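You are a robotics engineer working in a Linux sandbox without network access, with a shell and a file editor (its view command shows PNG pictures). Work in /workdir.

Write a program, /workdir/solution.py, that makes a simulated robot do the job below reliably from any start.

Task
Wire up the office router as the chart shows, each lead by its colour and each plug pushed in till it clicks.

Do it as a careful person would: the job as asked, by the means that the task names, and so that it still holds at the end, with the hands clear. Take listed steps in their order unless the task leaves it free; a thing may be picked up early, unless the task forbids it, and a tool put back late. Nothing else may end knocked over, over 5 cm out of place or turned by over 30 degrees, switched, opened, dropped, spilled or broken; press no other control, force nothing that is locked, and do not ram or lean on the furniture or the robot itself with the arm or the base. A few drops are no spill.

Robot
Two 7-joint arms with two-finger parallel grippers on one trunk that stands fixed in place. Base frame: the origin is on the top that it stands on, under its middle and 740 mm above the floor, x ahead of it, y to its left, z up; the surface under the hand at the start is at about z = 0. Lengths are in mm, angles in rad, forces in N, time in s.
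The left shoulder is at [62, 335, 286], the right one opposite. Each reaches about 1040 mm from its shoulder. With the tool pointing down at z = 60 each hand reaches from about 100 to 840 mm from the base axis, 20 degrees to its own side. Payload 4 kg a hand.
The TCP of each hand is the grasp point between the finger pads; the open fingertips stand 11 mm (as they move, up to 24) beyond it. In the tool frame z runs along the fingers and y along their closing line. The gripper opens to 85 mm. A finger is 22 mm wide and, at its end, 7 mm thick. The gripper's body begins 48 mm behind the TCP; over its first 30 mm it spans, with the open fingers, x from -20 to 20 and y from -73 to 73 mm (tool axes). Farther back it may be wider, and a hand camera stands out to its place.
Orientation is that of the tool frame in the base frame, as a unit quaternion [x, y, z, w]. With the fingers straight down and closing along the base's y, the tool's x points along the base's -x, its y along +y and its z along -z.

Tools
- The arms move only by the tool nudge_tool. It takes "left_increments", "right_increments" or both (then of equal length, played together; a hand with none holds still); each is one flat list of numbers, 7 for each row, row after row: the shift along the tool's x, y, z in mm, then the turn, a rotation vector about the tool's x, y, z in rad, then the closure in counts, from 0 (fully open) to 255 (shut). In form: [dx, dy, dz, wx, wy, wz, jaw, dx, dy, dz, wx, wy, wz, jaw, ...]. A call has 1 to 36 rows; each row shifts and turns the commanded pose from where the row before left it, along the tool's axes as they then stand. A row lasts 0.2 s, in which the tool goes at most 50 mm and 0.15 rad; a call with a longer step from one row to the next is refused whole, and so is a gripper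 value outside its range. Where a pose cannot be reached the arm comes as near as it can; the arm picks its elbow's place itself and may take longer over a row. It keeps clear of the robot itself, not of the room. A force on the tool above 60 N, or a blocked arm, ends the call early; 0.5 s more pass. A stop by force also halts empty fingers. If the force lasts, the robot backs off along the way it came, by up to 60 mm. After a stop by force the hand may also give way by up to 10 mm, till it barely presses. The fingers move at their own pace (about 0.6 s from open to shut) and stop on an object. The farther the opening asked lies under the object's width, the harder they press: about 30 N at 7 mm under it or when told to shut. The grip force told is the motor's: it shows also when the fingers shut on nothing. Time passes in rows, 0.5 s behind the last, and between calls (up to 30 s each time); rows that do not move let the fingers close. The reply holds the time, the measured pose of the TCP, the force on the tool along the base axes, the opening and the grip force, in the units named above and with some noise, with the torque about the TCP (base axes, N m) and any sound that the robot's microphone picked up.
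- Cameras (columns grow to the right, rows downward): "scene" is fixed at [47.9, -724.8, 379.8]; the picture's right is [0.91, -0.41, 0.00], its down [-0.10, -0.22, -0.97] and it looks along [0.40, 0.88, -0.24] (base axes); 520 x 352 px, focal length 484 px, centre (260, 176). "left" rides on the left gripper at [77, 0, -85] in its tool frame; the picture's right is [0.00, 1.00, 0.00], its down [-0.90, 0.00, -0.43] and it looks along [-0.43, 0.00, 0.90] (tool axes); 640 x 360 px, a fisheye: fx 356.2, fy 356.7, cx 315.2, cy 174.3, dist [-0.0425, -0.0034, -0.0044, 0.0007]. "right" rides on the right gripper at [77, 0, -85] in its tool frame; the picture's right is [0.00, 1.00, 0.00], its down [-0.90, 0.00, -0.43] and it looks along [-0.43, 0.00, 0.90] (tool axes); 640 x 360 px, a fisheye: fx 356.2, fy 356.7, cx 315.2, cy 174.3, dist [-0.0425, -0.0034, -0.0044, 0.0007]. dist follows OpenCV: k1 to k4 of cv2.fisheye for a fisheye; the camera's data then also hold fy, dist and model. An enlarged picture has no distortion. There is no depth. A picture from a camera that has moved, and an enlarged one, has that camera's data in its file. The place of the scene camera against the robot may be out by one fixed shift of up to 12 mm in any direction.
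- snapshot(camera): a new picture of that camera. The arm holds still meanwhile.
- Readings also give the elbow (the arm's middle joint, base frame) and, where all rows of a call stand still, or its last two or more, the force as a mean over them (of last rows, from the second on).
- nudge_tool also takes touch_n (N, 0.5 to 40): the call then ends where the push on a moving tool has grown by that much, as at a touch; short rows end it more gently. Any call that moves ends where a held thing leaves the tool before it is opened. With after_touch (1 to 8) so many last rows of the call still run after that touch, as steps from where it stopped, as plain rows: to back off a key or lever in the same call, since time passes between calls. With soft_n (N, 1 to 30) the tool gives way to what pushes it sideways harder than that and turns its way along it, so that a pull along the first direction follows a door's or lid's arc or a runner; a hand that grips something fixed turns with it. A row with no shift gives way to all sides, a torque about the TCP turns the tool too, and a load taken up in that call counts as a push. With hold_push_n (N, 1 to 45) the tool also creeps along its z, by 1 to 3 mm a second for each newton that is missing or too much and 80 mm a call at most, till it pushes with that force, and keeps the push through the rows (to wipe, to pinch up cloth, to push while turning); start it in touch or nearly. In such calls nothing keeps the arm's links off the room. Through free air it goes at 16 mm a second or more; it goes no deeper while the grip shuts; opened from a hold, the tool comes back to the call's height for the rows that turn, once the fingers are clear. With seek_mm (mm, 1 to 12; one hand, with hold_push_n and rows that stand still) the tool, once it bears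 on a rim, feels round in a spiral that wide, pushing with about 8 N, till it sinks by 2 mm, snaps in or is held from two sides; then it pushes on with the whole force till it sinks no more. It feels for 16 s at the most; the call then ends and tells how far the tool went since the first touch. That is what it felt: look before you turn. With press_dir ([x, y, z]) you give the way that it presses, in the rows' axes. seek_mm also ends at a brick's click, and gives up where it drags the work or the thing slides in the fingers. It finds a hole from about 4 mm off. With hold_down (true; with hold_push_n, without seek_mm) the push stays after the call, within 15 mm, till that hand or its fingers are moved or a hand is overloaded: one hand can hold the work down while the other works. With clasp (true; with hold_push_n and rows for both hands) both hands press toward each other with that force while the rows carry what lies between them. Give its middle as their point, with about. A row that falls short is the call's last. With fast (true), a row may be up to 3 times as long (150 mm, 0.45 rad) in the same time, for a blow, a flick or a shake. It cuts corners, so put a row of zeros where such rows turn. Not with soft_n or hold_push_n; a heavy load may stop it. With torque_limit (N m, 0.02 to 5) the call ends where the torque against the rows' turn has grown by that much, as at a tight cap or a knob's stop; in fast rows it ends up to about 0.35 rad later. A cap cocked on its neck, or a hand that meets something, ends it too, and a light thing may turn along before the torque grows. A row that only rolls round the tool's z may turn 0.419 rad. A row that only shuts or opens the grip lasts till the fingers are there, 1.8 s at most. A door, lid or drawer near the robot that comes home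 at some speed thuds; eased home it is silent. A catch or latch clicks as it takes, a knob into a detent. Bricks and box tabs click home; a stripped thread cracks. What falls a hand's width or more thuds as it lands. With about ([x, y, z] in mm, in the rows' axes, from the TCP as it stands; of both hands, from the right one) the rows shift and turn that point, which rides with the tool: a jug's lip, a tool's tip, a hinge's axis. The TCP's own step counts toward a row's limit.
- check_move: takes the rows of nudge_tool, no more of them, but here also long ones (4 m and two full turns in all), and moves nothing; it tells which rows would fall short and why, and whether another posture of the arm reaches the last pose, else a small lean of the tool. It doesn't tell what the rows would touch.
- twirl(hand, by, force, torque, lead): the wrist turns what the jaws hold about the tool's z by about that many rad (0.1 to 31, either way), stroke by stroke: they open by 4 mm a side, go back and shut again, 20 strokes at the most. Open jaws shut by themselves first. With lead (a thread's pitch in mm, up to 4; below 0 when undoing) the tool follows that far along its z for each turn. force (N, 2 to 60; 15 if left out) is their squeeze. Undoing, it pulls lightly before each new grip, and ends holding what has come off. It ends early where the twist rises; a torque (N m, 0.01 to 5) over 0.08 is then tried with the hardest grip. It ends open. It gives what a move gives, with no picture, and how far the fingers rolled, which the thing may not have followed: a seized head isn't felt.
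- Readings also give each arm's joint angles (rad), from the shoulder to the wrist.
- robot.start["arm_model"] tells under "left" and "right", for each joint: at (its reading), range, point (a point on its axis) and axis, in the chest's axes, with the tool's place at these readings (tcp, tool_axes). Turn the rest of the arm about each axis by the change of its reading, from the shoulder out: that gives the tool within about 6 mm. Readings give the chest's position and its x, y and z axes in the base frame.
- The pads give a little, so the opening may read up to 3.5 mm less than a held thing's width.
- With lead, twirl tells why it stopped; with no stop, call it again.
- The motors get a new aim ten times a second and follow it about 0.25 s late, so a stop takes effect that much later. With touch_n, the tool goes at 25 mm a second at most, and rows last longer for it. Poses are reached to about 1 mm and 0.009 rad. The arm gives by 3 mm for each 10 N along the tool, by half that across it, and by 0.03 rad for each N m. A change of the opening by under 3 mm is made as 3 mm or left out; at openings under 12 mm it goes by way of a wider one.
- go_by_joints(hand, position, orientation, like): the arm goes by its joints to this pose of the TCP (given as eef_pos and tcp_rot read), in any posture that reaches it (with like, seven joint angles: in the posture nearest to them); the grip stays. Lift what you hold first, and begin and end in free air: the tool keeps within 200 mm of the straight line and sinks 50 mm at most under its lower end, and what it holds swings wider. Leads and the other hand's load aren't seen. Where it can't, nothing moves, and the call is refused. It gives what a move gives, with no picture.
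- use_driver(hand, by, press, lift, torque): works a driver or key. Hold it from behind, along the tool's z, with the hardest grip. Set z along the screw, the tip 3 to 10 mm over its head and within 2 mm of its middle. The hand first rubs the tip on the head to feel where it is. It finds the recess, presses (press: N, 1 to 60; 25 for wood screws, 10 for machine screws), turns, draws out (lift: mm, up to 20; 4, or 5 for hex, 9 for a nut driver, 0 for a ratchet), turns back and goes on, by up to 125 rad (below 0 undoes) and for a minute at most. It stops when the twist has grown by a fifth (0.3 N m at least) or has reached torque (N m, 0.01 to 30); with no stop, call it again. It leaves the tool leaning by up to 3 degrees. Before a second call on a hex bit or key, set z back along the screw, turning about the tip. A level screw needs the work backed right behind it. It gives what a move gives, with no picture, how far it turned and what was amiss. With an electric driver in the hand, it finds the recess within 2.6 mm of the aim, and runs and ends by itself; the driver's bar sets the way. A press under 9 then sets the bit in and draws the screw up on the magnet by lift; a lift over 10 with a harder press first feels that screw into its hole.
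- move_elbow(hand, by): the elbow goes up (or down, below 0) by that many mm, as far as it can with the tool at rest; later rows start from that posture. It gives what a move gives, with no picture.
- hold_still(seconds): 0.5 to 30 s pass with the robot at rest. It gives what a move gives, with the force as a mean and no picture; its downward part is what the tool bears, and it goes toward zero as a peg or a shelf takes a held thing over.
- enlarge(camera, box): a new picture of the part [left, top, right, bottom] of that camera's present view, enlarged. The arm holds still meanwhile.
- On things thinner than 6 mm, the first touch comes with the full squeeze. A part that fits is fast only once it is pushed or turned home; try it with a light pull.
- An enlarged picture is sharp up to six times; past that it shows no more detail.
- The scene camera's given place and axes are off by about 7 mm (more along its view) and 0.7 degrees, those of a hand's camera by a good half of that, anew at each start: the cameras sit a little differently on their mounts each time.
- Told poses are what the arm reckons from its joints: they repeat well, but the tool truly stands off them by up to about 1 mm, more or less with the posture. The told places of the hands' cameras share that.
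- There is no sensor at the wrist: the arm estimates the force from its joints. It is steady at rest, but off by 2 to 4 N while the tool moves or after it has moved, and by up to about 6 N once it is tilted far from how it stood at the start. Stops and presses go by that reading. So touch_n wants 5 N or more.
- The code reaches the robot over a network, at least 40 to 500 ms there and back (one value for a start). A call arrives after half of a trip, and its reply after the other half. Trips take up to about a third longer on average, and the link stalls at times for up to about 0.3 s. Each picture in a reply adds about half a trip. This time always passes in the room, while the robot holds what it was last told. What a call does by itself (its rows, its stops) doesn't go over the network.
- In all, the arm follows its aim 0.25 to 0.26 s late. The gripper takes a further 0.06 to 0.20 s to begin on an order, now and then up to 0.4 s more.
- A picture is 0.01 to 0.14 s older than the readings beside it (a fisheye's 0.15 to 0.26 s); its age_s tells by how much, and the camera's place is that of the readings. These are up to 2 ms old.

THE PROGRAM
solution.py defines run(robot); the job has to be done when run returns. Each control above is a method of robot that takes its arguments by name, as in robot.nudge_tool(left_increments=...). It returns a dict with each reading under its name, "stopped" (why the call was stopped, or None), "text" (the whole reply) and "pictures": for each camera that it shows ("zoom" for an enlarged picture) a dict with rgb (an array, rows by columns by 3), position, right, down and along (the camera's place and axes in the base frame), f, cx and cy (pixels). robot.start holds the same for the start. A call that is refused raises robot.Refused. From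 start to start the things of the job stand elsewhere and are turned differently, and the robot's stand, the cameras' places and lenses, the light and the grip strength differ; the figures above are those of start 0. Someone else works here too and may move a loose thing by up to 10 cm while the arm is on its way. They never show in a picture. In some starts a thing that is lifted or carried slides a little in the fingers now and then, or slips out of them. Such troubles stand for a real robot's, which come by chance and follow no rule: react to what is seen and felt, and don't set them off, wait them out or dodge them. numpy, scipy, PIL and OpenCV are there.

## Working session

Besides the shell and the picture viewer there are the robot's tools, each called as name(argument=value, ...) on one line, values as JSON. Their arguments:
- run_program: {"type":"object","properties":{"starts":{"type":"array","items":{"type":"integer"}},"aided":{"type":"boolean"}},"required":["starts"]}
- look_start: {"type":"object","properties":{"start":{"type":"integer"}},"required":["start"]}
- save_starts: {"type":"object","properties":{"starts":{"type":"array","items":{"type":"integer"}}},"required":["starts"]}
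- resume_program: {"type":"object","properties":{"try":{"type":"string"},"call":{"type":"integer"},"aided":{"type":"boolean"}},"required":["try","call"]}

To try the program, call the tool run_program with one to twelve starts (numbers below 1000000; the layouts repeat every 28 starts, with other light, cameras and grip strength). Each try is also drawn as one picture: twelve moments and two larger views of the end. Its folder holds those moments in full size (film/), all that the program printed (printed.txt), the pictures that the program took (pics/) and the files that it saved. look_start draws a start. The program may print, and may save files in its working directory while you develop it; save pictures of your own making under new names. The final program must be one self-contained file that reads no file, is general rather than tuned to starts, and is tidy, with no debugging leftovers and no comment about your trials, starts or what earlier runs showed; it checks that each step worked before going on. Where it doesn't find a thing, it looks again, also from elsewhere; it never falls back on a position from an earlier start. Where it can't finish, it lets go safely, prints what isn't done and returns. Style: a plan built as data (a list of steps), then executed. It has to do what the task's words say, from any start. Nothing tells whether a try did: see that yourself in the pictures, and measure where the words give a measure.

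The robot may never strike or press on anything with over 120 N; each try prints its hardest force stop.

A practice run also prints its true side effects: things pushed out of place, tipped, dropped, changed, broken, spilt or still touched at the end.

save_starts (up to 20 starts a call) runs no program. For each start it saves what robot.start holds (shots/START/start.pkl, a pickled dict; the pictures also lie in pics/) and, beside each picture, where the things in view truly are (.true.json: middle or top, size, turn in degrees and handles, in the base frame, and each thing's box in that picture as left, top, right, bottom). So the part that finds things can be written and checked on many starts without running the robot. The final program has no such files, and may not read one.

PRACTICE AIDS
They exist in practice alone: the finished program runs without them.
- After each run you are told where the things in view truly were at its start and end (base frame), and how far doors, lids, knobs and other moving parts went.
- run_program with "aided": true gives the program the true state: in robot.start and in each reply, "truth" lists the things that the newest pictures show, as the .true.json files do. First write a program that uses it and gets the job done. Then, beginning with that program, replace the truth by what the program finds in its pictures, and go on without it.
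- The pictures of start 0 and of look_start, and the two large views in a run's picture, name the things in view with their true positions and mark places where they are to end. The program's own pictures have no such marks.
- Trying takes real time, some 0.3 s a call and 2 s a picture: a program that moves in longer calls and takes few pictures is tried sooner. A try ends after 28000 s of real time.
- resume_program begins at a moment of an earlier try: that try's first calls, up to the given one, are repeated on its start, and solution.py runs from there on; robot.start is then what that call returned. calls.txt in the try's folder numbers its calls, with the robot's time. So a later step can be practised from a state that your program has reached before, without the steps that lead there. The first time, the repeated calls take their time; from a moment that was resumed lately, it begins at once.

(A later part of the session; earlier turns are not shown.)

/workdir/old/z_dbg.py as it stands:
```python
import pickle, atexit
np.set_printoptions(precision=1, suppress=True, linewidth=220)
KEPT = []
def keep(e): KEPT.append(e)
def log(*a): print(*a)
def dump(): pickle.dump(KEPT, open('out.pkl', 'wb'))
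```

```bash
cd /workdir; cat src/a_geom.py src/b_dev.py
```

```text
from collections import Counter, defaultdict, namedtuple
from functools import cache
from itertools import product

import cv2
import numpy as np
from scipy.optimize import least_squares, minimize
from scipy.spatial.transform import Rotation

UP = np.array([0.0, 0.0, 1.0])
rad = np.radians


def heading(yaw):
    return np.array([np.cos(yaw), np.sin(yaw), 0.0])


def wrap(angle):
    return (angle + np.pi) % (2 * np.pi) - np.pi


def attitude(yaw=0.0, tilt=0.0, roll=0.0):
    """Tool axes: fingers down, camera at the rear, fingertips swung ahead by tilt."""
    return Rotation.from_euler("ZXY", [yaw, roll, -tilt]).as_matrix() @ np.diag([-1.0, 1.0, -1.0])


def sample(image, uv):
    """Bilinear values of a float image at the points uv (..., 2)."""
    flat = np.asarray(uv, np.float32).reshape(-1, 2)
    grid = np.resize(flat, (-(-len(flat) // 1024), 1024, 2))
    got = cv2.remap(image, grid, None, cv2.INTER_LINEAR, borderMode=cv2.BORDER_REPLICATE)
    return got.reshape(-1, *image.shape[2:])[:len(flat)].reshape(*uv.shape[:-1], *image.shape[2:])


def blur(image, sigma):
    return cv2.GaussianBlur(image, (0, 0), sigma)


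class View:
    """A picture with its camera's place; the rows of axes are right, down and along."""

    def __init__(self, data, position, axes):
        self.data, self.position, self.axes = data, np.asarray(position, float), np.asarray(axes, float)
        self.rgb = data["rgb"].astype(np.float32)
        self.focal = np.array([data["f"], data.get("fy", data["f"])])
        self.centre = np.array([data["cx"], data["cy"]]) - 0.5
        self.dist = data.get("dist")

    def _stretch(self, angle):
        a = angle * angle
        return 1 + a * (self.dist[0] + a * (self.dist[1] + a * (self.dist[2] + a * self.dist[3])))

    def project(self, points):
        q = (points - self.position) @ self.axes.T
        if self.dist is None:
            return self.centre + self.focal * q[..., :2] / np.maximum(q[..., 2:], 1e-3)
        off = np.maximum(np.hypot(q[..., :1], q[..., 1:2]), 1e-9)
        angle = np.arctan2(off, q[..., 2:])
        return self.centre + self.focal * q[..., :2] * angle * self._stretch(angle) / off

    def sees(self, points, margin=2):
        uv = self.project(points)
        return ((uv > margin) & (uv < np.array(self.rgb.shape[1::-1]) - 1 - margin)).all(-1)

    def at_height(self, points, z):
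        """Where the lines of sight through the points meet the level z."""
        rays = points - self.position
        return self.position + rays * (z - self.position[2]) / rays[..., 2:]


MOUNT_PLACE = np.array([76.8, 0.0, -84.5])
MOUNT_AXES = np.array([[0, 1, 0], [-0.9026, 0, -0.4305], [-0.4305, 0, 0.9026]])


def mount(error):
    """A hand camera's place and axes in the tool frame, given its six mounting errors."""
    return MOUNT_PLACE + error[:3] @ MOUNT_AXES, Rotation.from_rotvec(error[3:]).as_matrix().T @ MOUNT_AXES


def edge_points(image, uv, normals, reach):
    """The steepest rise of the image along each normal, and how steep it is."""
    steps = np.linspace(-reach, reach, 41)
    line = uv[:, None] + steps[:, None] * normals[:, None]
    rise = sample(image, line + normals[:, None]) - sample(image, line - normals[:, None])
    peak = rise.max(1)
    weight = np.clip(rise - 0.5 * peak[:, None], 0, None) + 1e-9
    return uv + normals * ((weight * steps).sum(1) / weight.sum(1))[:, None], peak


def pad_outline(gap):
    """Points on the open finger pads' outline in the tool frame, its direction and its outer side."""
    g, tip = gap / 2, 11.3
    edges = [([-11, g, tip - 6], [-11, g, tip - 35], [0, -1, 0], 24),
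             ([-6, g, tip], [6, g, tip], [0, -1, 0], 12),
             ([10.07, g + 1, tip - 2.1], [10.07, g + 6, tip - 2.1], [0, 0, 1], 12),
             ([11, g + 8, tip - 4], [11, g + 8, tip - 9], [0, 1, 0], 6)]
    rows = [np.array([point, np.subtract(b, a), out]) * [1, side, 1]
            for side in (1, -1) for a, b, out, n in edges for point in np.linspace(a, b, n)]
    return np.moveaxis(np.array(rows), 1, 0)


def fit_mount(data, gap):
    """The camera's mounting errors from the outline of its own fingers, and the share of it that fits."""
    points, along, outward = pad_outline(gap)
    view = View(data, *mount(np.zeros(6)))
    uv = view.project(points)
    normals = (view.project(points + 0.01 * along) - uv)[:, ::-1] * [1, -1]
    normals *= np.sign(((view.project(points + 0.1 * outward) - uv) * normals).sum(1))[:, None]
    normals /= np.linalg.norm(normals, axis=1)[:, None]
    grey = view.rgb.mean(2)
    soft = np.log(blur(grey, 1.5) + 15)
    shifts = np.mgrid[-13:13.1:0.8, -13:13.1:0.8, -22:22.1:2].reshape(3, -1).T
    tried = view.project(points[::2] - (shifts @ MOUNT_AXES)[:, None])
    contrast = sample(soft, tried + 3 * normals[::2]) - sample(soft, tried - 3 * normals[::2])
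    error = np.r_[shifts[np.clip(contrast, -0.3, 0.5).mean(1).argmax()], 0, 0, 0]

    def outline(e):
        view.position, view.axes = mount(e)
        return view.project(points)

    for reach in (5, 3, 3):
        found, strength = edge_points(blur(grey, 0.6), outline(error), normals, reach)
        good = (strength > 6) & view.sees(points)

        def misfit(e):
            return np.r_[((outline(e) - found) * normals).sum(1)[good] / 0.4, e / [5, 5, 8, 0.005, 0.005, 0.005]]

        error = least_squares(misfit, error, loss="cauchy", x_scale=[1, 1, 1, 0.01, 0.01, 0.01]).x
    return error, (np.abs(misfit(error)[:-6]) < 1.5).sum() / len(points)
SOCKET_Z = 36.0
LABEL_WIDTH = {"12 V": 24.8, "LINE": 27.5, "WAN": 28.8, "LAN": 24.5, "LAN 1": 33.9, "LAN 2": 33.9}
# Each device's front: its width and height, the width of its printed name, the grey levels of
# face, socket rim and print, and how far each socket lies to the left of the middle.
DEVICES = {
    "OUTLET": dict(width=104, height=64, name=64.8, greys=(1.0, 0.75, 0.0), sockets={"12 V": 23, "LINE": -23}),
    "ROUTER": dict(width=200, height=64, name=68.3, greys=(0.1, 0.8, 1.0),
                   sockets={"12 V": 68, "WAN": 25, "LAN 1": -25, "LAN 2": -68}),
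    "WI-FI": dict(width=80, height=120, name=40.1, greys=(1.0, 0.75, 0.0), sockets={"LAN": 0}),
    "PHONE": dict(width=120, height=90, name=56.9, greys=(0.4, 0.8, 1.0), sockets={"LAN": 30}),
}
FRONT_TOP, FRONT_BOTTOM = 60, 5


def lettering(text, width, height):
    """Bold capitals that fill a box of that many pixels."""
    glyphs = []
    for letter in text:
        canvas = np.zeros((140, 140), np.uint8)
        cv2.putText(canvas, letter, (20, 110), cv2.FONT_HERSHEY_SIMPLEX, 4, 255, 19)
        x, _, w, _ = cv2.boundingRect(canvas)
        w = 12 if letter == " " else w
        wide = {"I": 20, "-": 36, "1": 66, "2": 66, "L": 70, "E": 76, "F": 70, "T": 80, "P": 78, "W": 130, " ": 24}
        glyphs += [cv2.resize(canvas[12:116, x:x + w], (wide.get(letter, 90), 104)), np.zeros((104, 11), np.uint8)]
    word = np.hstack(glyphs[:-1]).astype(np.float32) / 255
    return cv2.resize(word, (round(width), round(height)), interpolation=cv2.INTER_AREA)


def draw_front(name, scale):
    """What a device's front looks like from ahead, in pixels of 1 / scale mm."""
    device, fine = DEVICES[name], 8
    face, rim, ink = device["greys"]
    half = device["width"] // 2 - 4
    left, up = np.meshgrid(half - (np.arange(2 * half * fine) + 0.5) / fine,
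                           FRONT_TOP - (np.arange((FRONT_TOP - FRONT_BOTTOM) * fine) + 0.5) / fine)
    image = np.full(left.shape, face, np.float32)
    words = [(name, 0, 14.4, device["name"], 11.5)]
    for label, at in device["sockets"].items():
        words.append((label, at, 51.8, LABEL_WIDTH[label], 8.6))
        dy, dz = np.abs(left - at), np.abs(up - SOCKET_Z)
        outside = np.hypot(dy, dz) - 3.3 if label == "12 V" else np.maximum(dy - 6.4, dz - 4.5)
        image[outside < 0.65] = rim
        image[outside < 0] = 0
    for text, at, z, width, height in words:
        word = lettering(text, width * fine, height * fine)
        row, col = round((FRONT_TOP - z - height / 2) * fine), round((half - at - width / 2) * fine)
        image[row:row + word.shape[0], col:col + word.shape[1]] += word * (ink - face)
    return cv2.resize(image, None, fx=scale / fine, fy=scale / fine, interpolation=cv2.INTER_AREA)


def front_grid(pose, shape, scale):
    """The base-frame points of a front's pixels; pose is x, y and yaw of its middle."""
    rows, cols = np.indices(shape)
    left, z = (shape[1] / 2 - cols - 0.5) / scale, FRONT_TOP - (rows + 0.5) / scale
    return np.array([pose[0], pose[1], 0]) + left[..., None] * heading(pose[2] + np.pi / 2) + z[..., None] * UP


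def detail(image, scale):
    return blur(image, 0.5 * scale) - blur(image, 4.0 * scale)


def likeness(a, b):
    a, b = a - a.mean(), b - b.mean()
    return float((a * b).sum() / np.sqrt((a * a).sum() * (b * b).sum() + 1e-9))


def find_devices(view, names):
    """Search a picture for the devices' fronts: name -> (likeness, pose)."""
    grey, slack, reach = view.rgb.mean(2), 8, 330
    templates = {name: blur(detail(draw_front(name, 1), 1), 0.8) for name in names}
    best = {}
    for yaw in rad([0, -8, 8]):
        for x in np.arange(view.position[0] + 80, view.position[0] + 270, 10):
            grid = front_grid((x, view.position[1], yaw), (FRONT_TOP - FRONT_BOTTOM + 2 * slack, 2 * reach), 1) + slack * UP
            strip = blur(detail(sample(grey, view.project(grid)), 1), 0.5)
            for name, template in templates.items():
                _, score, _, (col, row) = cv2.minMaxLoc(cv2.matchTemplate(strip, template, cv2.TM_CCOEFF_NORMED))
                if score > best.get(name, (0,))[0]:
                    h, w = template.shape
                    middle = grid[row:row + h, col:col + w].mean((0, 1))
                    best[name] = score, np.r_[view.at_height(middle, (FRONT_TOP + FRONT_BOTTOM) / 2)[:2], yaw]
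    return {name: fit_device(view, name, pose) for name, (_, pose) in best.items()}


def fit_device(view, name, pose):
    """Shift and turn a front's pose till it fits the picture best: (likeness, pose)."""
    grey, template = view.rgb.mean(2), detail(draw_front(name, 2), 2)

    def unlike(p):
        return -likeness(detail(sample(grey, view.project(front_grid(p, template.shape, 2))), 2), template)

    fit = minimize(unlike, pose, method="Nelder-Mead",
                   options=dict(initial_simplex=pose + np.diag([1, 1, 0.05, 0])[:, :3], xatol=0.02, fatol=1e-4))
    return -fit.fun, fit.x
```

```bash
cd /workdir; cat src/c_map.py src/d_plan.py
```

```text
# A plug's body: its width, where it ends ahead of the plug's middle, how high above the middle its
# edges run, where its end shows from behind, and the length of the nose that goes into the socket.
Plug = namedtuple("Plug", "width front edge shows nose")
POWER_PLUG, NETWORK_PLUG = Plug(13.0, 12.6, 4.0, 12.4, 10.0), Plug(14.0, 11.7, 5.5, 10.9, 13.0)
PLUGS = dict(black=POWER_PLUG, yellow=NETWORK_PLUG, blue=NETWORK_PLUG, red=NETWORK_PLUG)
PLUG_MIDDLE = 6.5
BOOT_END = 25.0
CORD_LENGTH, CORD_Z = 400.0, 3.0
TRACE_STEP = 3.0
# The cord behind a plug: poses along it that face the plug, and the colour that lies uppermost at each.
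Tail = namedtuple("Tail", "poses on_top")


def frame(pose):
    """Rows: ahead, left and up of a pose (x, y, yaw)."""
    return np.array([heading(pose[2]), heading(pose[2] + np.pi / 2), UP])


def spot(pose, z=0.0):
    return np.array([pose[0], pose[1], z])


def shifted(pose, ahead=0.0, left=0.0, turn=0.0):
    return pose + [ahead, left, turn] @ frame(pose)


class ColourMap:
    """Pictures from one place laid on a level rectangle, as how much each point looks like each lead."""

    def __init__(self, views, pose, z, size, scale):
        self.eye, self.middle, self.axes, self.scale = views[0], spot(pose, z), frame(pose)[:2], scale
        self.half = np.array(size) / 2
        cols, rows = np.meshgrid(*(np.arange(n * scale) / scale - n / 2 for n in size))
        self.points = self.middle + np.dstack([cols, rows]) @ self.axes
        rgb, self.seen = np.zeros(self.points.shape, np.float32), np.zeros(cols.shape, bool)
        white = np.median(np.vstack([view.rgb[::4, ::4].reshape(-1, 3) for view in views]), 0) + 1
        for view in views:
            fresh = view.sees(self.points) & ~self.seen
            rgb[fresh] = sample(view.rgb, view.project(self.points))[fresh] / white
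            self.seen |= fresh
        rgb[~self.seen] = 1
        r, g, b = np.moveaxis(blur(rgb, 0.25 * scale + 0.15), 2, 0)
        self.light = np.maximum.reduce([r, g, b]) + 0.05
        table = cv2.medianBlur(np.clip(self.light * 120, 1, 255).astype(np.uint8), 41 * scale | 1) / np.float32(120)
        self.shade = self.light / table
        hues = dict(yellow=2 * g - b - np.maximum(r, g), red=r - g - np.abs(g - b), blue=b - np.maximum(r, g))
        self.tints = {name: hue / self.light for name, hue in hues.items()}
        self.maps = {name: self.level(tint - 0.04, 0.2) for name, tint in self.tints.items()}
        tinted = cv2.dilate(np.maximum.reduce(list(self.maps.values())), self.square(2))
        self.maps["black"] = self.level((0.85 - self.shade) * (1 - tinted * (self.shade > 0.55)), 0.3)

    def square(self, side):
        return np.ones((side * self.scale | 1,) * 2, np.uint8)

    def level(self, raw, weakest):
        """A map scaled to its strongest value nearby, so that an edge lies at one half."""
        share = raw / np.maximum(cv2.dilate(raw, self.square(5)), weakest)
        return blur(np.clip(2 * share - 0.5, 0, 1), 0.4 * self.scale)

    def at(self, image, points):
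        """The values of one of the maps where these points of the room show."""
        level = self.eye.at_height(points, self.middle[2])
        return sample(image, ((level - self.middle) @ self.axes.T + self.half) * self.scale)


@cache
def plug_probes(colour):
    """Points (ahead, left, up) on and round a plug's outline, its outer side there, how far above or below
    them the silhouette runs, and weights that give 1 for a clean silhouette."""
    plug = PLUGS[colour]
    outline = [([a, s * plug.width / 2], [0, s], plug.edge, 3) for a in np.arange(-11, 11, 3.0) for s in (1, -1)]
    outline += [([plug.front, b], [1, 0], plug.edge, 5) for b in (-4.5, -3.5, 3.5, 4.5)]
    outline += [([a, s * radius], [0, s], 0, 3)
                for a, radius in ((-19, 3.9), (-22, 3.5), (-25, 2.8), (-30, 2.2)) for s in (1, -1)]
    probes = [([*np.add(point, np.multiply(out, step)), 0], [*out, 0], rise, -np.sign(step) * weight)
              for point, out, rise, weight in outline for step in (-1.8, -0.9, 0.9, 2)]
    points, outward, rises, weights = map(np.array, zip(*probes))
    return points, outward, rises, 2 * weights / np.abs(weights).sum()


def plug_scores(field, colour, pose, shifts=np.zeros((1, 3)), z=PLUG_MIDDLE):
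    """How well the map shows a plug at a pose, for each shift along the pose's own axes."""
    probes, outward, rises, weights = plug_probes(colour)
    axes = frame(pose)
    facing = np.sign(outward @ axes @ (field.eye.position - spot(pose)))
    points = spot(pose, z) + (probes + shifts[:, None]) @ axes - np.outer(facing * rises, UP)
    return field.at(field.maps[colour], points) @ weights


def find_plugs(field, colour, allowed, count=6):
    """The likeliest plugs of a colour that lie on the table where allowed, as (score, pose), best first."""
    bulk = blur(cv2.morphologyEx(field.maps[colour], cv2.MORPH_CLOSE, field.square(11)), 4.0 * field.scale) * allowed
    shifts = np.mgrid[-6:16:2, -2:2.1:1, 0:1].reshape(3, -1).T
    found = []
    while len(found) < count and bulk.max() > 0.3:
        peak = field.points[np.unravel_index(bulk.argmax(), bulk.shape)]
        bulk[np.linalg.norm(field.points - peak, axis=2) < 15] = 0
        poses = [np.r_[peak[:2], yaw] for yaw in rad(np.arange(-180, 180, 10))]
        scores = np.array([plug_scores(field, colour, pose, shifts) for pose in poses])
        turn, shift = np.unravel_index(scores.argmax(), scores.shape)
        pose = poses[turn] + shifts[shift] @ frame(poses[turn])
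        best = minimize(lambda p: -plug_scores(field, colour, p)[0], pose, method="Nelder-Mead",
                        options=dict(initial_simplex=pose + np.diag([1, 1, 0.08, 0])[:, :3], xatol=0.01, fatol=1e-3))
        found.append((-best.fun, best.x))
    found.sort(key=lambda item: -item[0])
    return [item for i, item in enumerate(found)
            if all(np.hypot(*(item[1] - other[1])[:2]) > 13 for other in found[:i])]


def cord_points(field, colour, allowed):
    """The points of the map that show a lead, without specks and slivers of shadow."""
    mask = ((field.maps[colour] > 0.5) & allowed).astype(np.uint8)
    _, labels, stats, _ = cv2.connectedComponentsWithStats(cv2.morphologyEx(mask, cv2.MORPH_OPEN, np.ones((2, 2))))
    large = (stats[:, cv2.CC_STAT_AREA] > 90 * field.scale ** 2)[labels] & (labels > 0)
    step = 2 * field.scale
    return field.points[::step, ::step][large[::step, ::step]]


def trace_cord(field, colour, pose, length=180):
    """Follow a cord back from its plug, across the gaps where others lie on it."""
    turns = rad([-20, -14, -9, -5, -2, 0, 2, 5, 9, 14, 20])
    paths, scores = shifted(pose, -BOOT_END)[None, None], np.zeros(1)
    for _ in range(int(length / TRACE_STEP)):
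        yaw = paths[:, -1, 2:] + turns
        x, y = paths[:, -1, :1] - TRACE_STEP * np.cos(yaw), paths[:, -1, 1:2] - TRACE_STEP * np.sin(yaw)
        seen = field.at(field.maps[colour], np.dstack([x, y, np.full(x.shape, CORD_Z)]))
        totals, tips = (scores[:, None] + seen - 9 * turns ** 2).ravel(), np.dstack([x, y, yaw]).reshape(-1, 3)
        rank = np.argsort(-totals)
        rank = rank[np.sort(np.unique(np.round(tips[rank] * [1, 1, 12]), axis=0, return_index=True)[1])][:60]
        paths, scores = np.concatenate([paths[rank // len(turns)], tips[rank, None]], 1), totals[rank]
    points = np.c_[paths[0, :, :2], np.full(len(paths[0]), CORD_Z)]
    seen = np.array([field.at(field.maps[name], points) for name in PLUGS])
    on_top = np.where(seen.max(0) > 0.5, np.array(list(PLUGS))[seen.argmax(0)], "")
    return Tail(paths[0], np.where(field.at(field.shade, points) < 0.68, "black", on_top))


def far_end(field, colour, pose, z):
    """Where a lead's other plug must be, and its tail, from following the whole cord."""
    shows_at = field.eye.at_height(spot(pose, z), PLUG_MIDDLE)
    poses, on_top = trace_cord(field, colour, np.r_[shows_at[:2], pose[2]], CORD_LENGTH)
    poses = np.c_[poses[:, :2], wrap(poses[:, 2] + np.pi)]
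    return shifted(poses[-1], BOOT_END), Tail(poses[:-62:-1], on_top[:-62:-1])


def plug_in_fingers(view, colour, pose, z):
    """For a plug thought to be held at a pose: how far ahead of that it sits (None if its edge does not
    show), and how much of the room between the fingers shows something else."""
    plug = PLUGS[colour]
    field = ColourMap([view], pose, z + plug.edge, (60, 18), 3)
    ahead, left = np.moveaxis((field.points - field.middle) @ field.axes.T, 2, 0)
    other = np.any([(tint > 0.25) & (tint * field.light > 0.3) for name, tint in field.tints.items() if name != colour], 0)
    if colour == "black":
        body = -np.log(field.light)
    else:
        body = np.clip(field.tints[colour], 0, None)
        other |= (body < 0.08) & (np.abs(left) < 5) & (np.abs(ahead + 2) < 7)
    other = other[np.abs(ahead + 2) < 9].mean()
    ahead, body = ahead[0] - plug.shows, body[np.abs(left[:, 0]) < 4].mean(0)
    fall = np.convolve(body, [-1, -1, -1, 0, 1, 1, 1], "same") * (np.abs(ahead) < 8)
    return ahead[np.argmax(fall > 0.55 * fall.max())] if fall.max() > 0.55 else None, other
STAGING_ROW = 50.0
Lead = namedtuple("Lead", "colour ends seated homes cord tails")
Move = namedtuple("Move", "colour end start goal seat crowding")


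def likely_cord(a, b):
    """Points along the cord between plugs at two poses: the smooth curve of the right length."""
    t = np.linspace(0, 1, 50)[:, None]
    handle = np.linspace(20, 300, 15)[:, None, None]
    (p, u), (q, v) = [(pose[:2] - BOOT_END * heading(pose[2])[:2], heading(pose[2])[:2]) for pose in (a, b)]
    curves = p + (q - p) * t * t * (3 - 2 * t) - 3 * handle * t * (1 - t) * ((1 - t) * u + t * v)
    return curves[np.abs(np.linalg.norm(np.diff(curves, axis=1), axis=2).sum(1) - CORD_LENGTH).argmin()]


def cord_heights(cord, sockets):
    """How high a cord hangs: it sinks from each seated plug to the table."""
    far = np.min([np.linalg.norm(cord - pose[:2], axis=1) for pose in sockets] + [np.full(len(cord), 999)], 0)
    return np.interp(far, [60, 170], [SOCKET_Z, CORD_Z])


def obstacles(cord, ends, seated):
    """A lead as points x, y, with the room that the fingers need round each: higher up they are wider."""
    heights = cord_heights(cord, [pose for pose, held in zip(ends, seated) if held])
    plugs = [[*(spot(pose) + a * heading(pose[2]))[:2], 40 if held else 27]
             for pose, held in zip(ends, seated) for a in (-15, 0, 15)]
    return np.vstack([np.c_[cord, np.interp(heights, [4, 12, SOCKET_Z], [6, 22, 34])], plugs])


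def crowding(pose, points, own, doubt):
    """How badly obstacles would be in the way of gripping a plug at a pose; 1 is touching."""
    ahead, left = frame(pose)[:2, :2] @ (points[:, :2] - pose[:2]).T
    clear = np.hypot(ahead - np.clip(ahead, -10, 8), left) - points[:, 2]
    if own:
        clear[(np.abs(left) < 16) & (ahead > -90) & (ahead < 32)] = 999
    return np.exp(-max(clear.min(initial=999), -0.5 * doubt) / doubt)


def stations(lead, end):
    """Where a plug can be: where it is, on the table in a row before the devices, and last in its socket."""
    now, home = lead.ends[end], lead.homes[end]
    if lead.seated[end]:
        return [home]
    low, high = sorted([now[1], home[1]])
    shifts = [s for s in np.arange(-400, 400, 20) if low - 70 < home[1] + s < high + 70]
    row = [shifted(home, -STAGING_ROW, s) for s in shifts]
    return [now] + [pose for pose in row if np.linalg.norm((pose - now) * [1, 1, 50]) > 30] + [home]


def lifting_drags(along):
    """How much a thing that lies on a cord that far behind the plug is dragged when the plug is carried."""
    return np.interp(along, [100, 200], [1, 0.25])


class Forecast:
    """How the leads would be in each other's way. A state is a row that gives each plug's station;
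    plugs 2 m and 2 m + 1, and the halves of the cord behind them, belong to lead m."""

    def __init__(self, leads):
        self.places = [stations(lead, end) for lead in leads for end in (0, 1)]
        self.last = np.array([len(row) - 1 for row in self.places])
        self.crowd, self.halves, self.spans = {}, [], []
        for m, lead in enumerate(leads):
            self._tabulate(m, lead)
        self.seen_on = self._covers(leads)

    def _tabulate(self, m, lead):
        lefts, rights = self.places[2 * m:2 * m + 2]
        apart = np.array(lefts)[:, None, :2] - np.array(rights)[None, :, :2]
        self.spans.append(np.clip((70 - apart[..., 1]) / 30, 0, 3) ** 2
                          + np.clip((np.linalg.norm(apart, axis=2) - 245) / 45, 0, None) ** 2)
        self.halves.append(np.zeros((len(lefts), len(rights), 2, 9), np.complex64))
        for i, row in enumerate(self.places):
            self.crowd[i, m] = np.zeros((len(row), len(lefts), len(rights)))
        for j, k in np.ndindex(len(lefts), len(rights)):
            ends, moved = (lefts[j], rights[k]), j or k
            cord = likely_cord(*ends)
            for end, (half, tail) in enumerate(zip((cord[:25:3], cord[:24:-3]), lead.tails)):
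                self.halves[m][j, k, end] = (half if moved or not tail else tail.poses[:57:7, :2]) @ [1, 1j]
            points = obstacles(cord if moved else lead.cord, ends, [j, k] == self.last[2 * m:2 * m + 2])
            for i, row in enumerate(self.places):
                for n, pose in enumerate(row[:-1]):
                    self.crowd[i, m][n, j, k] = crowding(pose, points, i // 2 == m, 10.0 if moved else 4.0)

    def _covers(self, leads):
        """How much each half is seen to lie on each other one."""
        covers = np.zeros((len(self.places),) * 2)
        for i, tail in enumerate(tail for lead in leads for tail in lead.tails):
            for m, other in enumerate(leads):
                for n in np.flatnonzero(tail.on_top == other.colour) if tail and m != i // 2 else []:
                    q = 2 * m + np.abs(self.halves[m][0, 0] - tail.poses[n, :2] @ [1, 1j]).min(1).argmin()
                    covers[i, q] = max(covers[i, q], lifting_drags(n * TRACE_STEP))
        return covers

    def crowded(self, states):
        """How badly each plug is hemmed in."""
        return np.transpose([sum(self.crowd[i, m][states[:, i], states[:, 2 * m], states[:, 2 * m + 1]]
                                 for m in range(len(self.spans))) for i in range(len(self.places))])

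    def pinned(self, states, moved_at):
        """How much carrying each plug would drag other leads about; what was moved later lies on top."""
        halves = np.hstack([table[states[:, 2 * m], states[:, 2 * m + 1]] for m, table in enumerate(self.halves)])
        apart = np.abs(halves[:, :, None, :, None] - halves[:, None, :, None, :]).min(4)
        crosses = (np.clip(2 - apart / 14, 0, 1) * lifting_drags(21 * np.arange(9))).max(3)
        mine, theirs, lead = moved_at[:, :, None], moved_at[:, None, :], np.arange(len(self.places)) // 2
        covers = np.where(mine + theirs == 0, self.seen_on, crosses * (theirs > mine)) * (lead[:, None] != lead)
        return (covers * np.where(states == self.last, 0.25, 1)[:, None]).sum(2) * (states != self.last)

    def strained(self, states):
        """How ill each lead's cord suits the places of its plugs."""
        return np.transpose([table[states[:, 2 * m], states[:, 2 * m + 1]] for m, table in enumerate(self.spans)])


def plan_moves(leads, handled, width=300):
    """The cheapest list of moves that seats every plug without burying or dragging any on the way.
    The more often a plug has been handled, the more it costs to set it down again."""
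    forecast = Forecast(leads)
    places, last = forecast.places, forecast.last
    tolls = np.array([1.5 * handled[lead.colour, end] for lead in leads for end in (0, 1)])
    actions = np.array([(i, n) for i in range(len(places)) for n in range(1, last[i] + 1)], int).reshape(-1, 2)
    states, costs, paths = np.zeros((1, len(places)), int), np.zeros(1), [[]]
    moved_at, best_cost, best = states.copy(), np.inf, []
    while len(states):
        crowded, pinned = forecast.crowded(states), forecast.pinned(states, moved_at)
        at = states[:, actions[:, 0]]
        parent, action = np.nonzero((at == 0) | ((actions[:, 1] == last[actions[:, 0]]) & (at != actions[:, 1])))
        (plug, goal), rows = actions[action].T, np.arange(len(parent))
        after, moved_at = states[parent], moved_at[parent]
        after[rows, plug], moved_at[rows, plug] = goal, len(paths[0]) + 1
        ahead = forecast.crowded(after)
        cost = (costs[parent] + 1 + (5 * crowded + 3.5 * pinned)[parent, plug] + 3 * ahead[rows, plug]
                + forecast.strained(after)[rows, plug // 2] + tolls[plug] * (goal != last[plug]))
        least = cost + (after != last).sum(1)
        promise = least + 1.5 * ahead.sum(1)
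        rank = np.argsort(promise)
        rank = rank[least[rank] < best_cost][:8 * width]
        rank = rank[np.argsort(promise[rank] + 1.5 * forecast.pinned(after[rank], moved_at[rank]).sum(1))]
        rank = rank[np.sort(np.unique(after[rank], axis=0, return_index=True)[1])][:width]
        paths = [paths[p] + [(i, states[p, i], n, crowded[p, i])] for p, i, n in zip(parent[rank], plug[rank], goal[rank])]
        states, moved_at, costs = after[rank], moved_at[rank], cost[rank]
        for state, total, path in zip(states, costs, paths):
            if (state == last).all():
                best_cost, best = total, path
    return [Move(leads[i // 2].colour, i % 2, places[i][a], places[i][b], b == last[i], c) for i, a, b, c in best]


def pinch(hold, mine, others):
    """The cost of pinching a cord where it lies, and the opening with which both fingers get down to the table."""
    points = np.vstack([mine, others])
    foreign, low = np.arange(len(points)) >= len(mine), points[:, 2] < 15
    ahead, left = np.abs(frame(hold)[:2, :2] @ (points[:, :2] - hold[:2]).T)
    costs = {}
    for opening in 14, 22, 30, 40, 50:
        clear = np.hypot(np.maximum(ahead - 11, 0), np.maximum(np.abs(left - opening / 2 - 3.5) - 3.5, 0))
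        tall = points + [0, 0, opening / 2 - 11]
        costs[opening] = (8 * np.exp(-clear[low].min(initial=99) / 1.5) + opening / 80
                          + 1.5 * np.any(foreign & (ahead < 13) & (left < opening / 2))
                          + 4 * crowding(hold, tall[foreign & ~low], False, 4.0)
                          + 4 * crowding(hold, tall[~foreign & ~low], True, 4.0))
    return min((cost, opening) for opening, cost in costs.items())


def plan_tugs(leads, move, face, tried):
    """Ways to draw a plug into the open by its cord, as (cost, grip pose, end pose, opening), cheapest first."""
    own = next(lead for lead in leads if lead.colour == move.colour)
    mine = obstacles(own.cord, own.ends, own.seated)
    others = np.vstack([obstacles(lead.cord, lead.ends, lead.seated) for lead in leads if lead is not own])
    tail, ways = own.tails[move.end], []
    for n in np.flatnonzero((tail.on_top == own.colour) & (tail.poses[:, 0] < face - 45))[3::3]:
        hold, behind = tail.poses[n], BOOT_END + n * TRACE_STEP
        grip, opening = pinch(hold, mine, others)
        grip += 4 * sum(np.exp(-np.hypot(*(hold - old)[:2]) / 20) for old in tried)
        for turn, length in product(rad([0, 30, -30, 60, -60]), (45, 75, 110)):
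            end = shifted(shifted(hold, turn=turn), -length)
            lies = shifted(np.r_[end[:2], np.arctan2(*(move.start - end)[1::-1])], behind)
            drawn = np.hypot(*(move.start - end)[:2]) - behind
            swept = max(crowding(pose, others[others[:, 2] > 15], False, 6.0) for pose in np.linspace(hold, end, 5))
            astray = max(lies[0] - face + 60, face - 300 - end[0], 30 - drawn, 0) / 15
            cost = (grip + 3 * crowding(lies, others, False, 10.0) + 2 * swept + astray
                    + behind / 100 + length / 200 + 0.6 * abs(turn) + 0.5 * abs(lies[2]))
            ways.append((cost, hold, end, opening))
    return sorted(ways, key=lambda way: way[0])
```

```bash
cd /workdir; cat src/e_hand.py; cat src/z_dbg.py; cat brief.py
```

```text
SHOULDER = np.array([62.0, 335.0, 286.0])
WRIST_BEHIND = 310.0
TIPS_BEYOND = 24.0
TRAVEL_Z, SWING_Z = 150.0, 280.0
POSTURE = [0.2, 0.6, -0.6, 1.0, 0.1, 1.9, 2.2]


class Setback(Exception):
    """A step did not work; what to do next is planned from a new look."""


class Hand:
    """One arm: keeps the pose it was last told to take, and its camera's true mount."""

    def __init__(self, robot, side):
        self.robot, self.side, self.sign = robot, side, 1 if side == "left" else -1
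        self.jaw, self.clicked, self.mount_error, self.fronts = 0, False, np.zeros(6), {}
        self._read(robot.start)
        self.aim, self.aim_axes = self.place, self.axes

    def _read(self, reply):
        self.place = np.array(reply[self.side + "_eef_pos"], float)
        self.axes = Rotation.from_quat(reply[self.side + "_tcp_rot"]).as_matrix()
        self.force = np.array(reply.get(self.side + "_mean force", reply[self.side + "_wrist_force"]), float)
        self.gap = reply[self.side + "_finger_gap"]
        self.clicked |= any(word in str(reply.get("heard")) for word in ("snap", "click"))

    def _rows(self, stations, step, turn):
        """Straight runs through the stations (place, axes), as rows of increments."""
        rows, place, axes = [], self.aim, self.aim_axes
        for goal, goal_axes in stations:
            spin = Rotation.from_matrix(axes.T @ goal_axes).as_rotvec()
            n = max(1, int(np.ceil(max(np.linalg.norm(goal - place) / step, np.linalg.norm(spin) / turn))))
            for i in range(n):
                now = axes @ Rotation.from_rotvec(spin * i / n).as_matrix()
                rows.append([*(now.T @ (goal - place) / n), *(spin / n), self.jaw])
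            place, axes = goal, goal_axes
        return rows

    def _increments(self, rows):
        return {self.side + "_increments": [float(value) for row in rows for value in row]}

    def reaches(self, stations):
        return "fall short" not in self.robot.check_move(**self._increments(self._rows(stations, 100, 0.5)))["text"]

    def move(self, place=None, axes=None, opening=None, step=40.0, turn=0.12, rest=0, **options):
        """Go straight to a pose; False if the arm was stopped or fell short."""
        place = self.aim if place is None else np.array(place, float)
        axes = self.aim_axes if axes is None else axes
        if opening is not None:
            self.jaw = int(round(255 * (1 - opening / 85.0)))
        rows = self._rows([(place, axes)], step, turn) + [[0] * 6 + [self.jaw]] * rest
        for first in range(0, len(rows), 36):
            reply = self.robot.nudge_tool(**self._increments(rows[first:first + 36]), **options)
            self._read(reply)
            if reply["stopped"] or "out of reach" in reply["text"]:
                self.aim = self.place
                if not np.allclose(axes, self.aim_axes) or not reply["stopped"]:
                    self.aim_axes = self.axes
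                return False
        self.aim, self.aim_axes = place, axes
        return True

    def go(self, *pose, **options):
        if not self.move(*pose, **options):
            raise Setback(f"the {self.side} hand did not get where it was sent")

    def rise(self, **options):
        self.move(spot(self.aim, max(TRAVEL_Z, self.aim[2])), **options)

    def swing(self, place, axes):
        """Go high over the desk by the joints, with open fingers; this restores the arm's usual posture."""
        if self.jaw or self.aim[2] < SWING_Z:
            self.move(spot((self.aim + place) / 2, max(SWING_Z, self.aim[2])), opening=85)
        try:
            reply = self.robot.go_by_joints(hand=self.side, position=[float(value) for value in place], like=POSTURE,
                                            orientation=Rotation.from_matrix(axes).as_quat().tolist())
        except self.robot.Refused:
            return self.go(place, axes, rest=2)
        self._read(reply)
        self.aim, self.aim_axes = (self.place, self.axes) if reply["stopped"] else (np.array(place, float), axes)

    def settle(self, across, tolerance=0.35):
        """Trim the arm's own error along the given directions."""
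        goal = self.aim
        for _ in range(4):
            error = across.T @ across @ (goal - self.place)
            if np.linalg.norm(error) < tolerance:
                break
            self.aim = goal - 0.8 * error
            self.move(goal)

    def _view(self, data):
        place, axes = mount(self.mount_error)
        return View(data, self.place + self.axes @ place, axes @ self.axes.T)

    def look(self, box=None):
        """A picture with the camera's true place; the tool's axes come finer from it than from the readings."""
        if box is None:
            data = self.robot.snapshot(camera=self.side)["pictures"][self.side]
        else:
            data = self.robot.enlarge(camera=self.side, box=[int(value) for value in box])["pictures"]["zoom"]
        self.axes = np.array([data["right"], data["down"], data["along"]]).T @ MOUNT_AXES
        return self._view(data)

    def look_at(self, point, size):
        """An enlarged picture of the square of that many pixels round a point."""
        view = self._view(self.robot.start["pictures"][self.side])
        u, v = np.clip(view.project(np.asarray(point, float)), size / 2, np.array(view.rgb.shape[1::-1]) - size / 2)
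        return self.look([u - size / 2, v - size / 2, u + size / 2, v + size / 2])

    def strain(self, place, axes):
        """How far a pose lies outside the arm's easy range: by the wrist's distance, and by its last joint."""
        wrist = place - WRIST_BEHIND * axes[:, 2] - SHOULDER * [1, self.sign, 1]
        span = np.linalg.norm(wrist)
        twist = self.sign * (np.arctan2(wrist[1], wrist[0]) - np.arctan2(-axes[0, 1], axes[1, 1]))
        return max(262 - span, span - 690, 0) / 10 + max(twist + 0.15, 0) / 0.15


def gripper_outline(opening):
    """Points on the outside of the fingers and of the gripper's body, in the tool frame."""
    back = np.arange(0, 130, 6.0)
    thick = np.interp(back, [30, 38, 55, 60, 96, 102], [11, 16, 17, 23, 23, 41])
    wide = np.interp(back, [12, 18, 45, 55, 100], [*(opening / 2 + np.array([9, 16, 28, 34])), 68])
    return np.vstack([np.c_[x * thick, y * wide, TIPS_BEYOND - back] for x in (1, -1) for y in np.linspace(-1, 1, 7)])


def intrusion(place, axes, opening, fronts):
    """How deep the gripper would come into the devices, with a little room to spare."""
    points, deepest = place + gripper_outline(opening) @ axes.T, 0
    for name, front in fronts.items():
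        ahead, left, up = frame(front) @ (points - spot(front)).T
        inside = np.minimum.reduce([ahead, DEVICES[name]["width"] / 2 - np.abs(left), DEVICES[name]["height"] - up])
        deepest = max(deepest, inside.max() + 1.5)
    return deepest

# ---- development recorder ----
import pickle, traceback
np.set_printoptions(precision=1, suppress=True, linewidth=220)
LOG, KEPT, STACK = [], [], ['']
def log(*a): LOG.append('  ' * (len(STACK) - 1) + ' '.join(str(x) for x in a))
def brief(x):
    if isinstance(x, Hand): return x.side
    if isinstance(x, Move): return 'Move(%s%d %s->%s %s %.2f)' % (x.colour, x.end, x.start * [1, 1, 57.3], x.goal[:2], 'SEAT' if x.seat else 'stage', x.crowding)
    if isinstance(x, Grasp): return 'Grasp(%s t%d r%d o%d)' % (x.hand.side, round(np.degrees(x.tilt)), round(np.degrees(x.turn)), x.opening)
    if isinstance(x, Push): return '%s %s %s' % (x.way, x.free, x.home)
    if isinstance(x, Lead): return '%s %s' % (x.colour[:3], ' '.join('in' if s else str(e * [1, 1, 57.3]) for e, s in zip(x.ends, x.seated)))
    if isinstance(x, (list, tuple)): return '[' + ', '.join(brief(y) for y in x) + ']'
    if isinstance(x, float): return '%.2f' % x
    return str(x)
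def traced(owner, name, args=True):
    f = owner[name] if isinstance(owner, dict) else getattr(owner, name)
    def g(*a, **k):
        log('>' + name, brief(a[1:]) if args else ''); STACK.append(name)
        try: r = f(*a, **k)
        except Setback as e: log('!!', e); raise
        finally: STACK.pop()
        if r is not None: log('=' + name, brief(r))
        return r
    if isinstance(owner, dict): owner[name] = g
    else: setattr(owner, name, g)
for n in [n for n in vars(Job) if n in 'calibrate find_fronts measure_fronts survey choose_grasp pick_up deliver inspect insert push let_go press tug rock'.split()]: traced(Job, n, n not in ('choose_grasp', 'tug', 'deliver'))
traced(globals(), 'plan_moves', False); traced(globals(), 'plug_in_fingers', False)
_look = Hand.look
def look(self, box=None):
    v = _look(self, box)
    d = dict(v.data); d['rgb'] = cv2.imencode('.png', d['rgb'])[1]
    KEPT.append(dict(tag=STACK[-1], side=self.side, data=d, place=self.place, axes=self.axes, err=self.mount_error, gap=self.gap, truth=self.robot.truth))
    T = [t for t in self.robot.truth or [] if 'plug' in t['name'] and (STACK[-1] == 'survey' or np.linalg.norm((t['centre'] - self.place)[:2]) < 30)]
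    log('pic', len(KEPT) - 1, 'T:' if T else '', ' '.join('%s(%d,%d,%d,%d,%d)' % (t['name'][:3], *t['centre'], t['yaw'] + 90, t['tilt']) for t in T))
    return v
Hand.look = look
class Recorder:
    def __init__(self, robot): self.r, self.start, self.Refused, self.truth, self.n = robot, robot.start, robot.Refused, None, 0
    def __getattr__(self, name):
        def call(**k):
            self.n += 1
            try: r = getattr(self.r, name)(**k)
            except self.Refused as e: log('#%d REFUSED' % self.n, name, str(e)[:200]); raise
            if r['pictures']: self.truth = r.get('truth')
            s = k.get('hand') or ('left' if 'left_increments' in k else 'right')
            if name == 'check_move':
                if 'fall short' in r['text']: log('#%d check' % self.n, r['text'][:200])
            elif s + '_eef_pos' in r:
                log('#%d %.0fs' % (self.n, r['time']), s[0], np.array(r[s + '_eef_pos']), 'F', np.array(r[s + '_wrist_force']), 'g', r[s + '_finger_gap'], r.get('heard') or '', (r['stopped'] or '')[:110],
                    [l[:200] for l in r['text'].split('\n') if 'out of reach' in l] or '', 'J', np.array(r[s + '_joint angles']))
            return r
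        return call
_run = run
def run(robot):
    try: _run(Recorder(robot))
    except Exception: print(traceback.format_exc())
    finally:
        pickle.dump(KEPT, open('out.pkl', 'wb')); open('log.txt', 'w').write('\n'.join(LOG))
import sys, re, glob
# compact digest of a run's log: one line a step
def digest(d, full=False):
    L = open(d + '/log.txt').read().split('\n')
    out, cur = [], None
    for l in L:
        s = l.strip()
        if re.match(r'>(carry|pick_up|press|tug)\b', s) and len(l) - len(s) <= 2:
            cur = [s.split()[0][1:] if not s.startswith('>press') else s[1:]]; out.append(cur); pecks = 0
        if cur is None: continue
        if s.startswith('=choose_grasp'):
            cur.append(re.sub(r'\s+', ' ', s[14:]).replace('Move', '').replace('Grasp', ''))
        elif s.startswith('=plug_in_fingers'):
            m = re.findall(r'-?[\d.]+|None', s); cur.append('i(%s,%.2f)' % (m[0], float(m[1])))
        elif s.startswith('>rock'): cur.append('rock')
        elif s.startswith('!!'):
            if s not in cur: cur.append(s)
        elif s.startswith('#'):
            n = s.split()[0]
            if not any(c.startswith('#') for c in cur): cur.append(n)
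            if 'snap' in s or 'click' in s: cur.append('snap')
            if ' pop' in s: cur.append('POP')
            if 'thud' in s: cur.append('THUD')
            if 'stopped' in s and 'as much as was asked' not in s: cur.append('STOP[' + s[s.index('stopped'):][:90] + ']')
            elif 'stopped' in s: cur.append('t')
            if 'out of reach' in s: cur.append('REACH')
            if 'REFUSED' in s: cur.append('REFUSED')
            if 'check' in s: cur.append('chk')
    return out
if __name__ == '__main__':
    ALL = '-a' in sys.argv
    for pat in sys.argv[1:]:
        for d in sorted(glob.glob('runs/' + pat)):
            print('==', d)
            D = digest(d)
            print(len([c for c in D if c[0] in ('carry', 'pick_up')]), 'carries', len([c for c in D if c[0].startswith('press')]), 'presses')
            for c in D:
                t = ' '.join(c)
                odd = re.search(r'!!|POP|rock|THUD|STOP|REACH|REFUSED|chk|^tug|^right|^press.*snap|t t t', t)
                if ALL or odd: print(t[:230])
```

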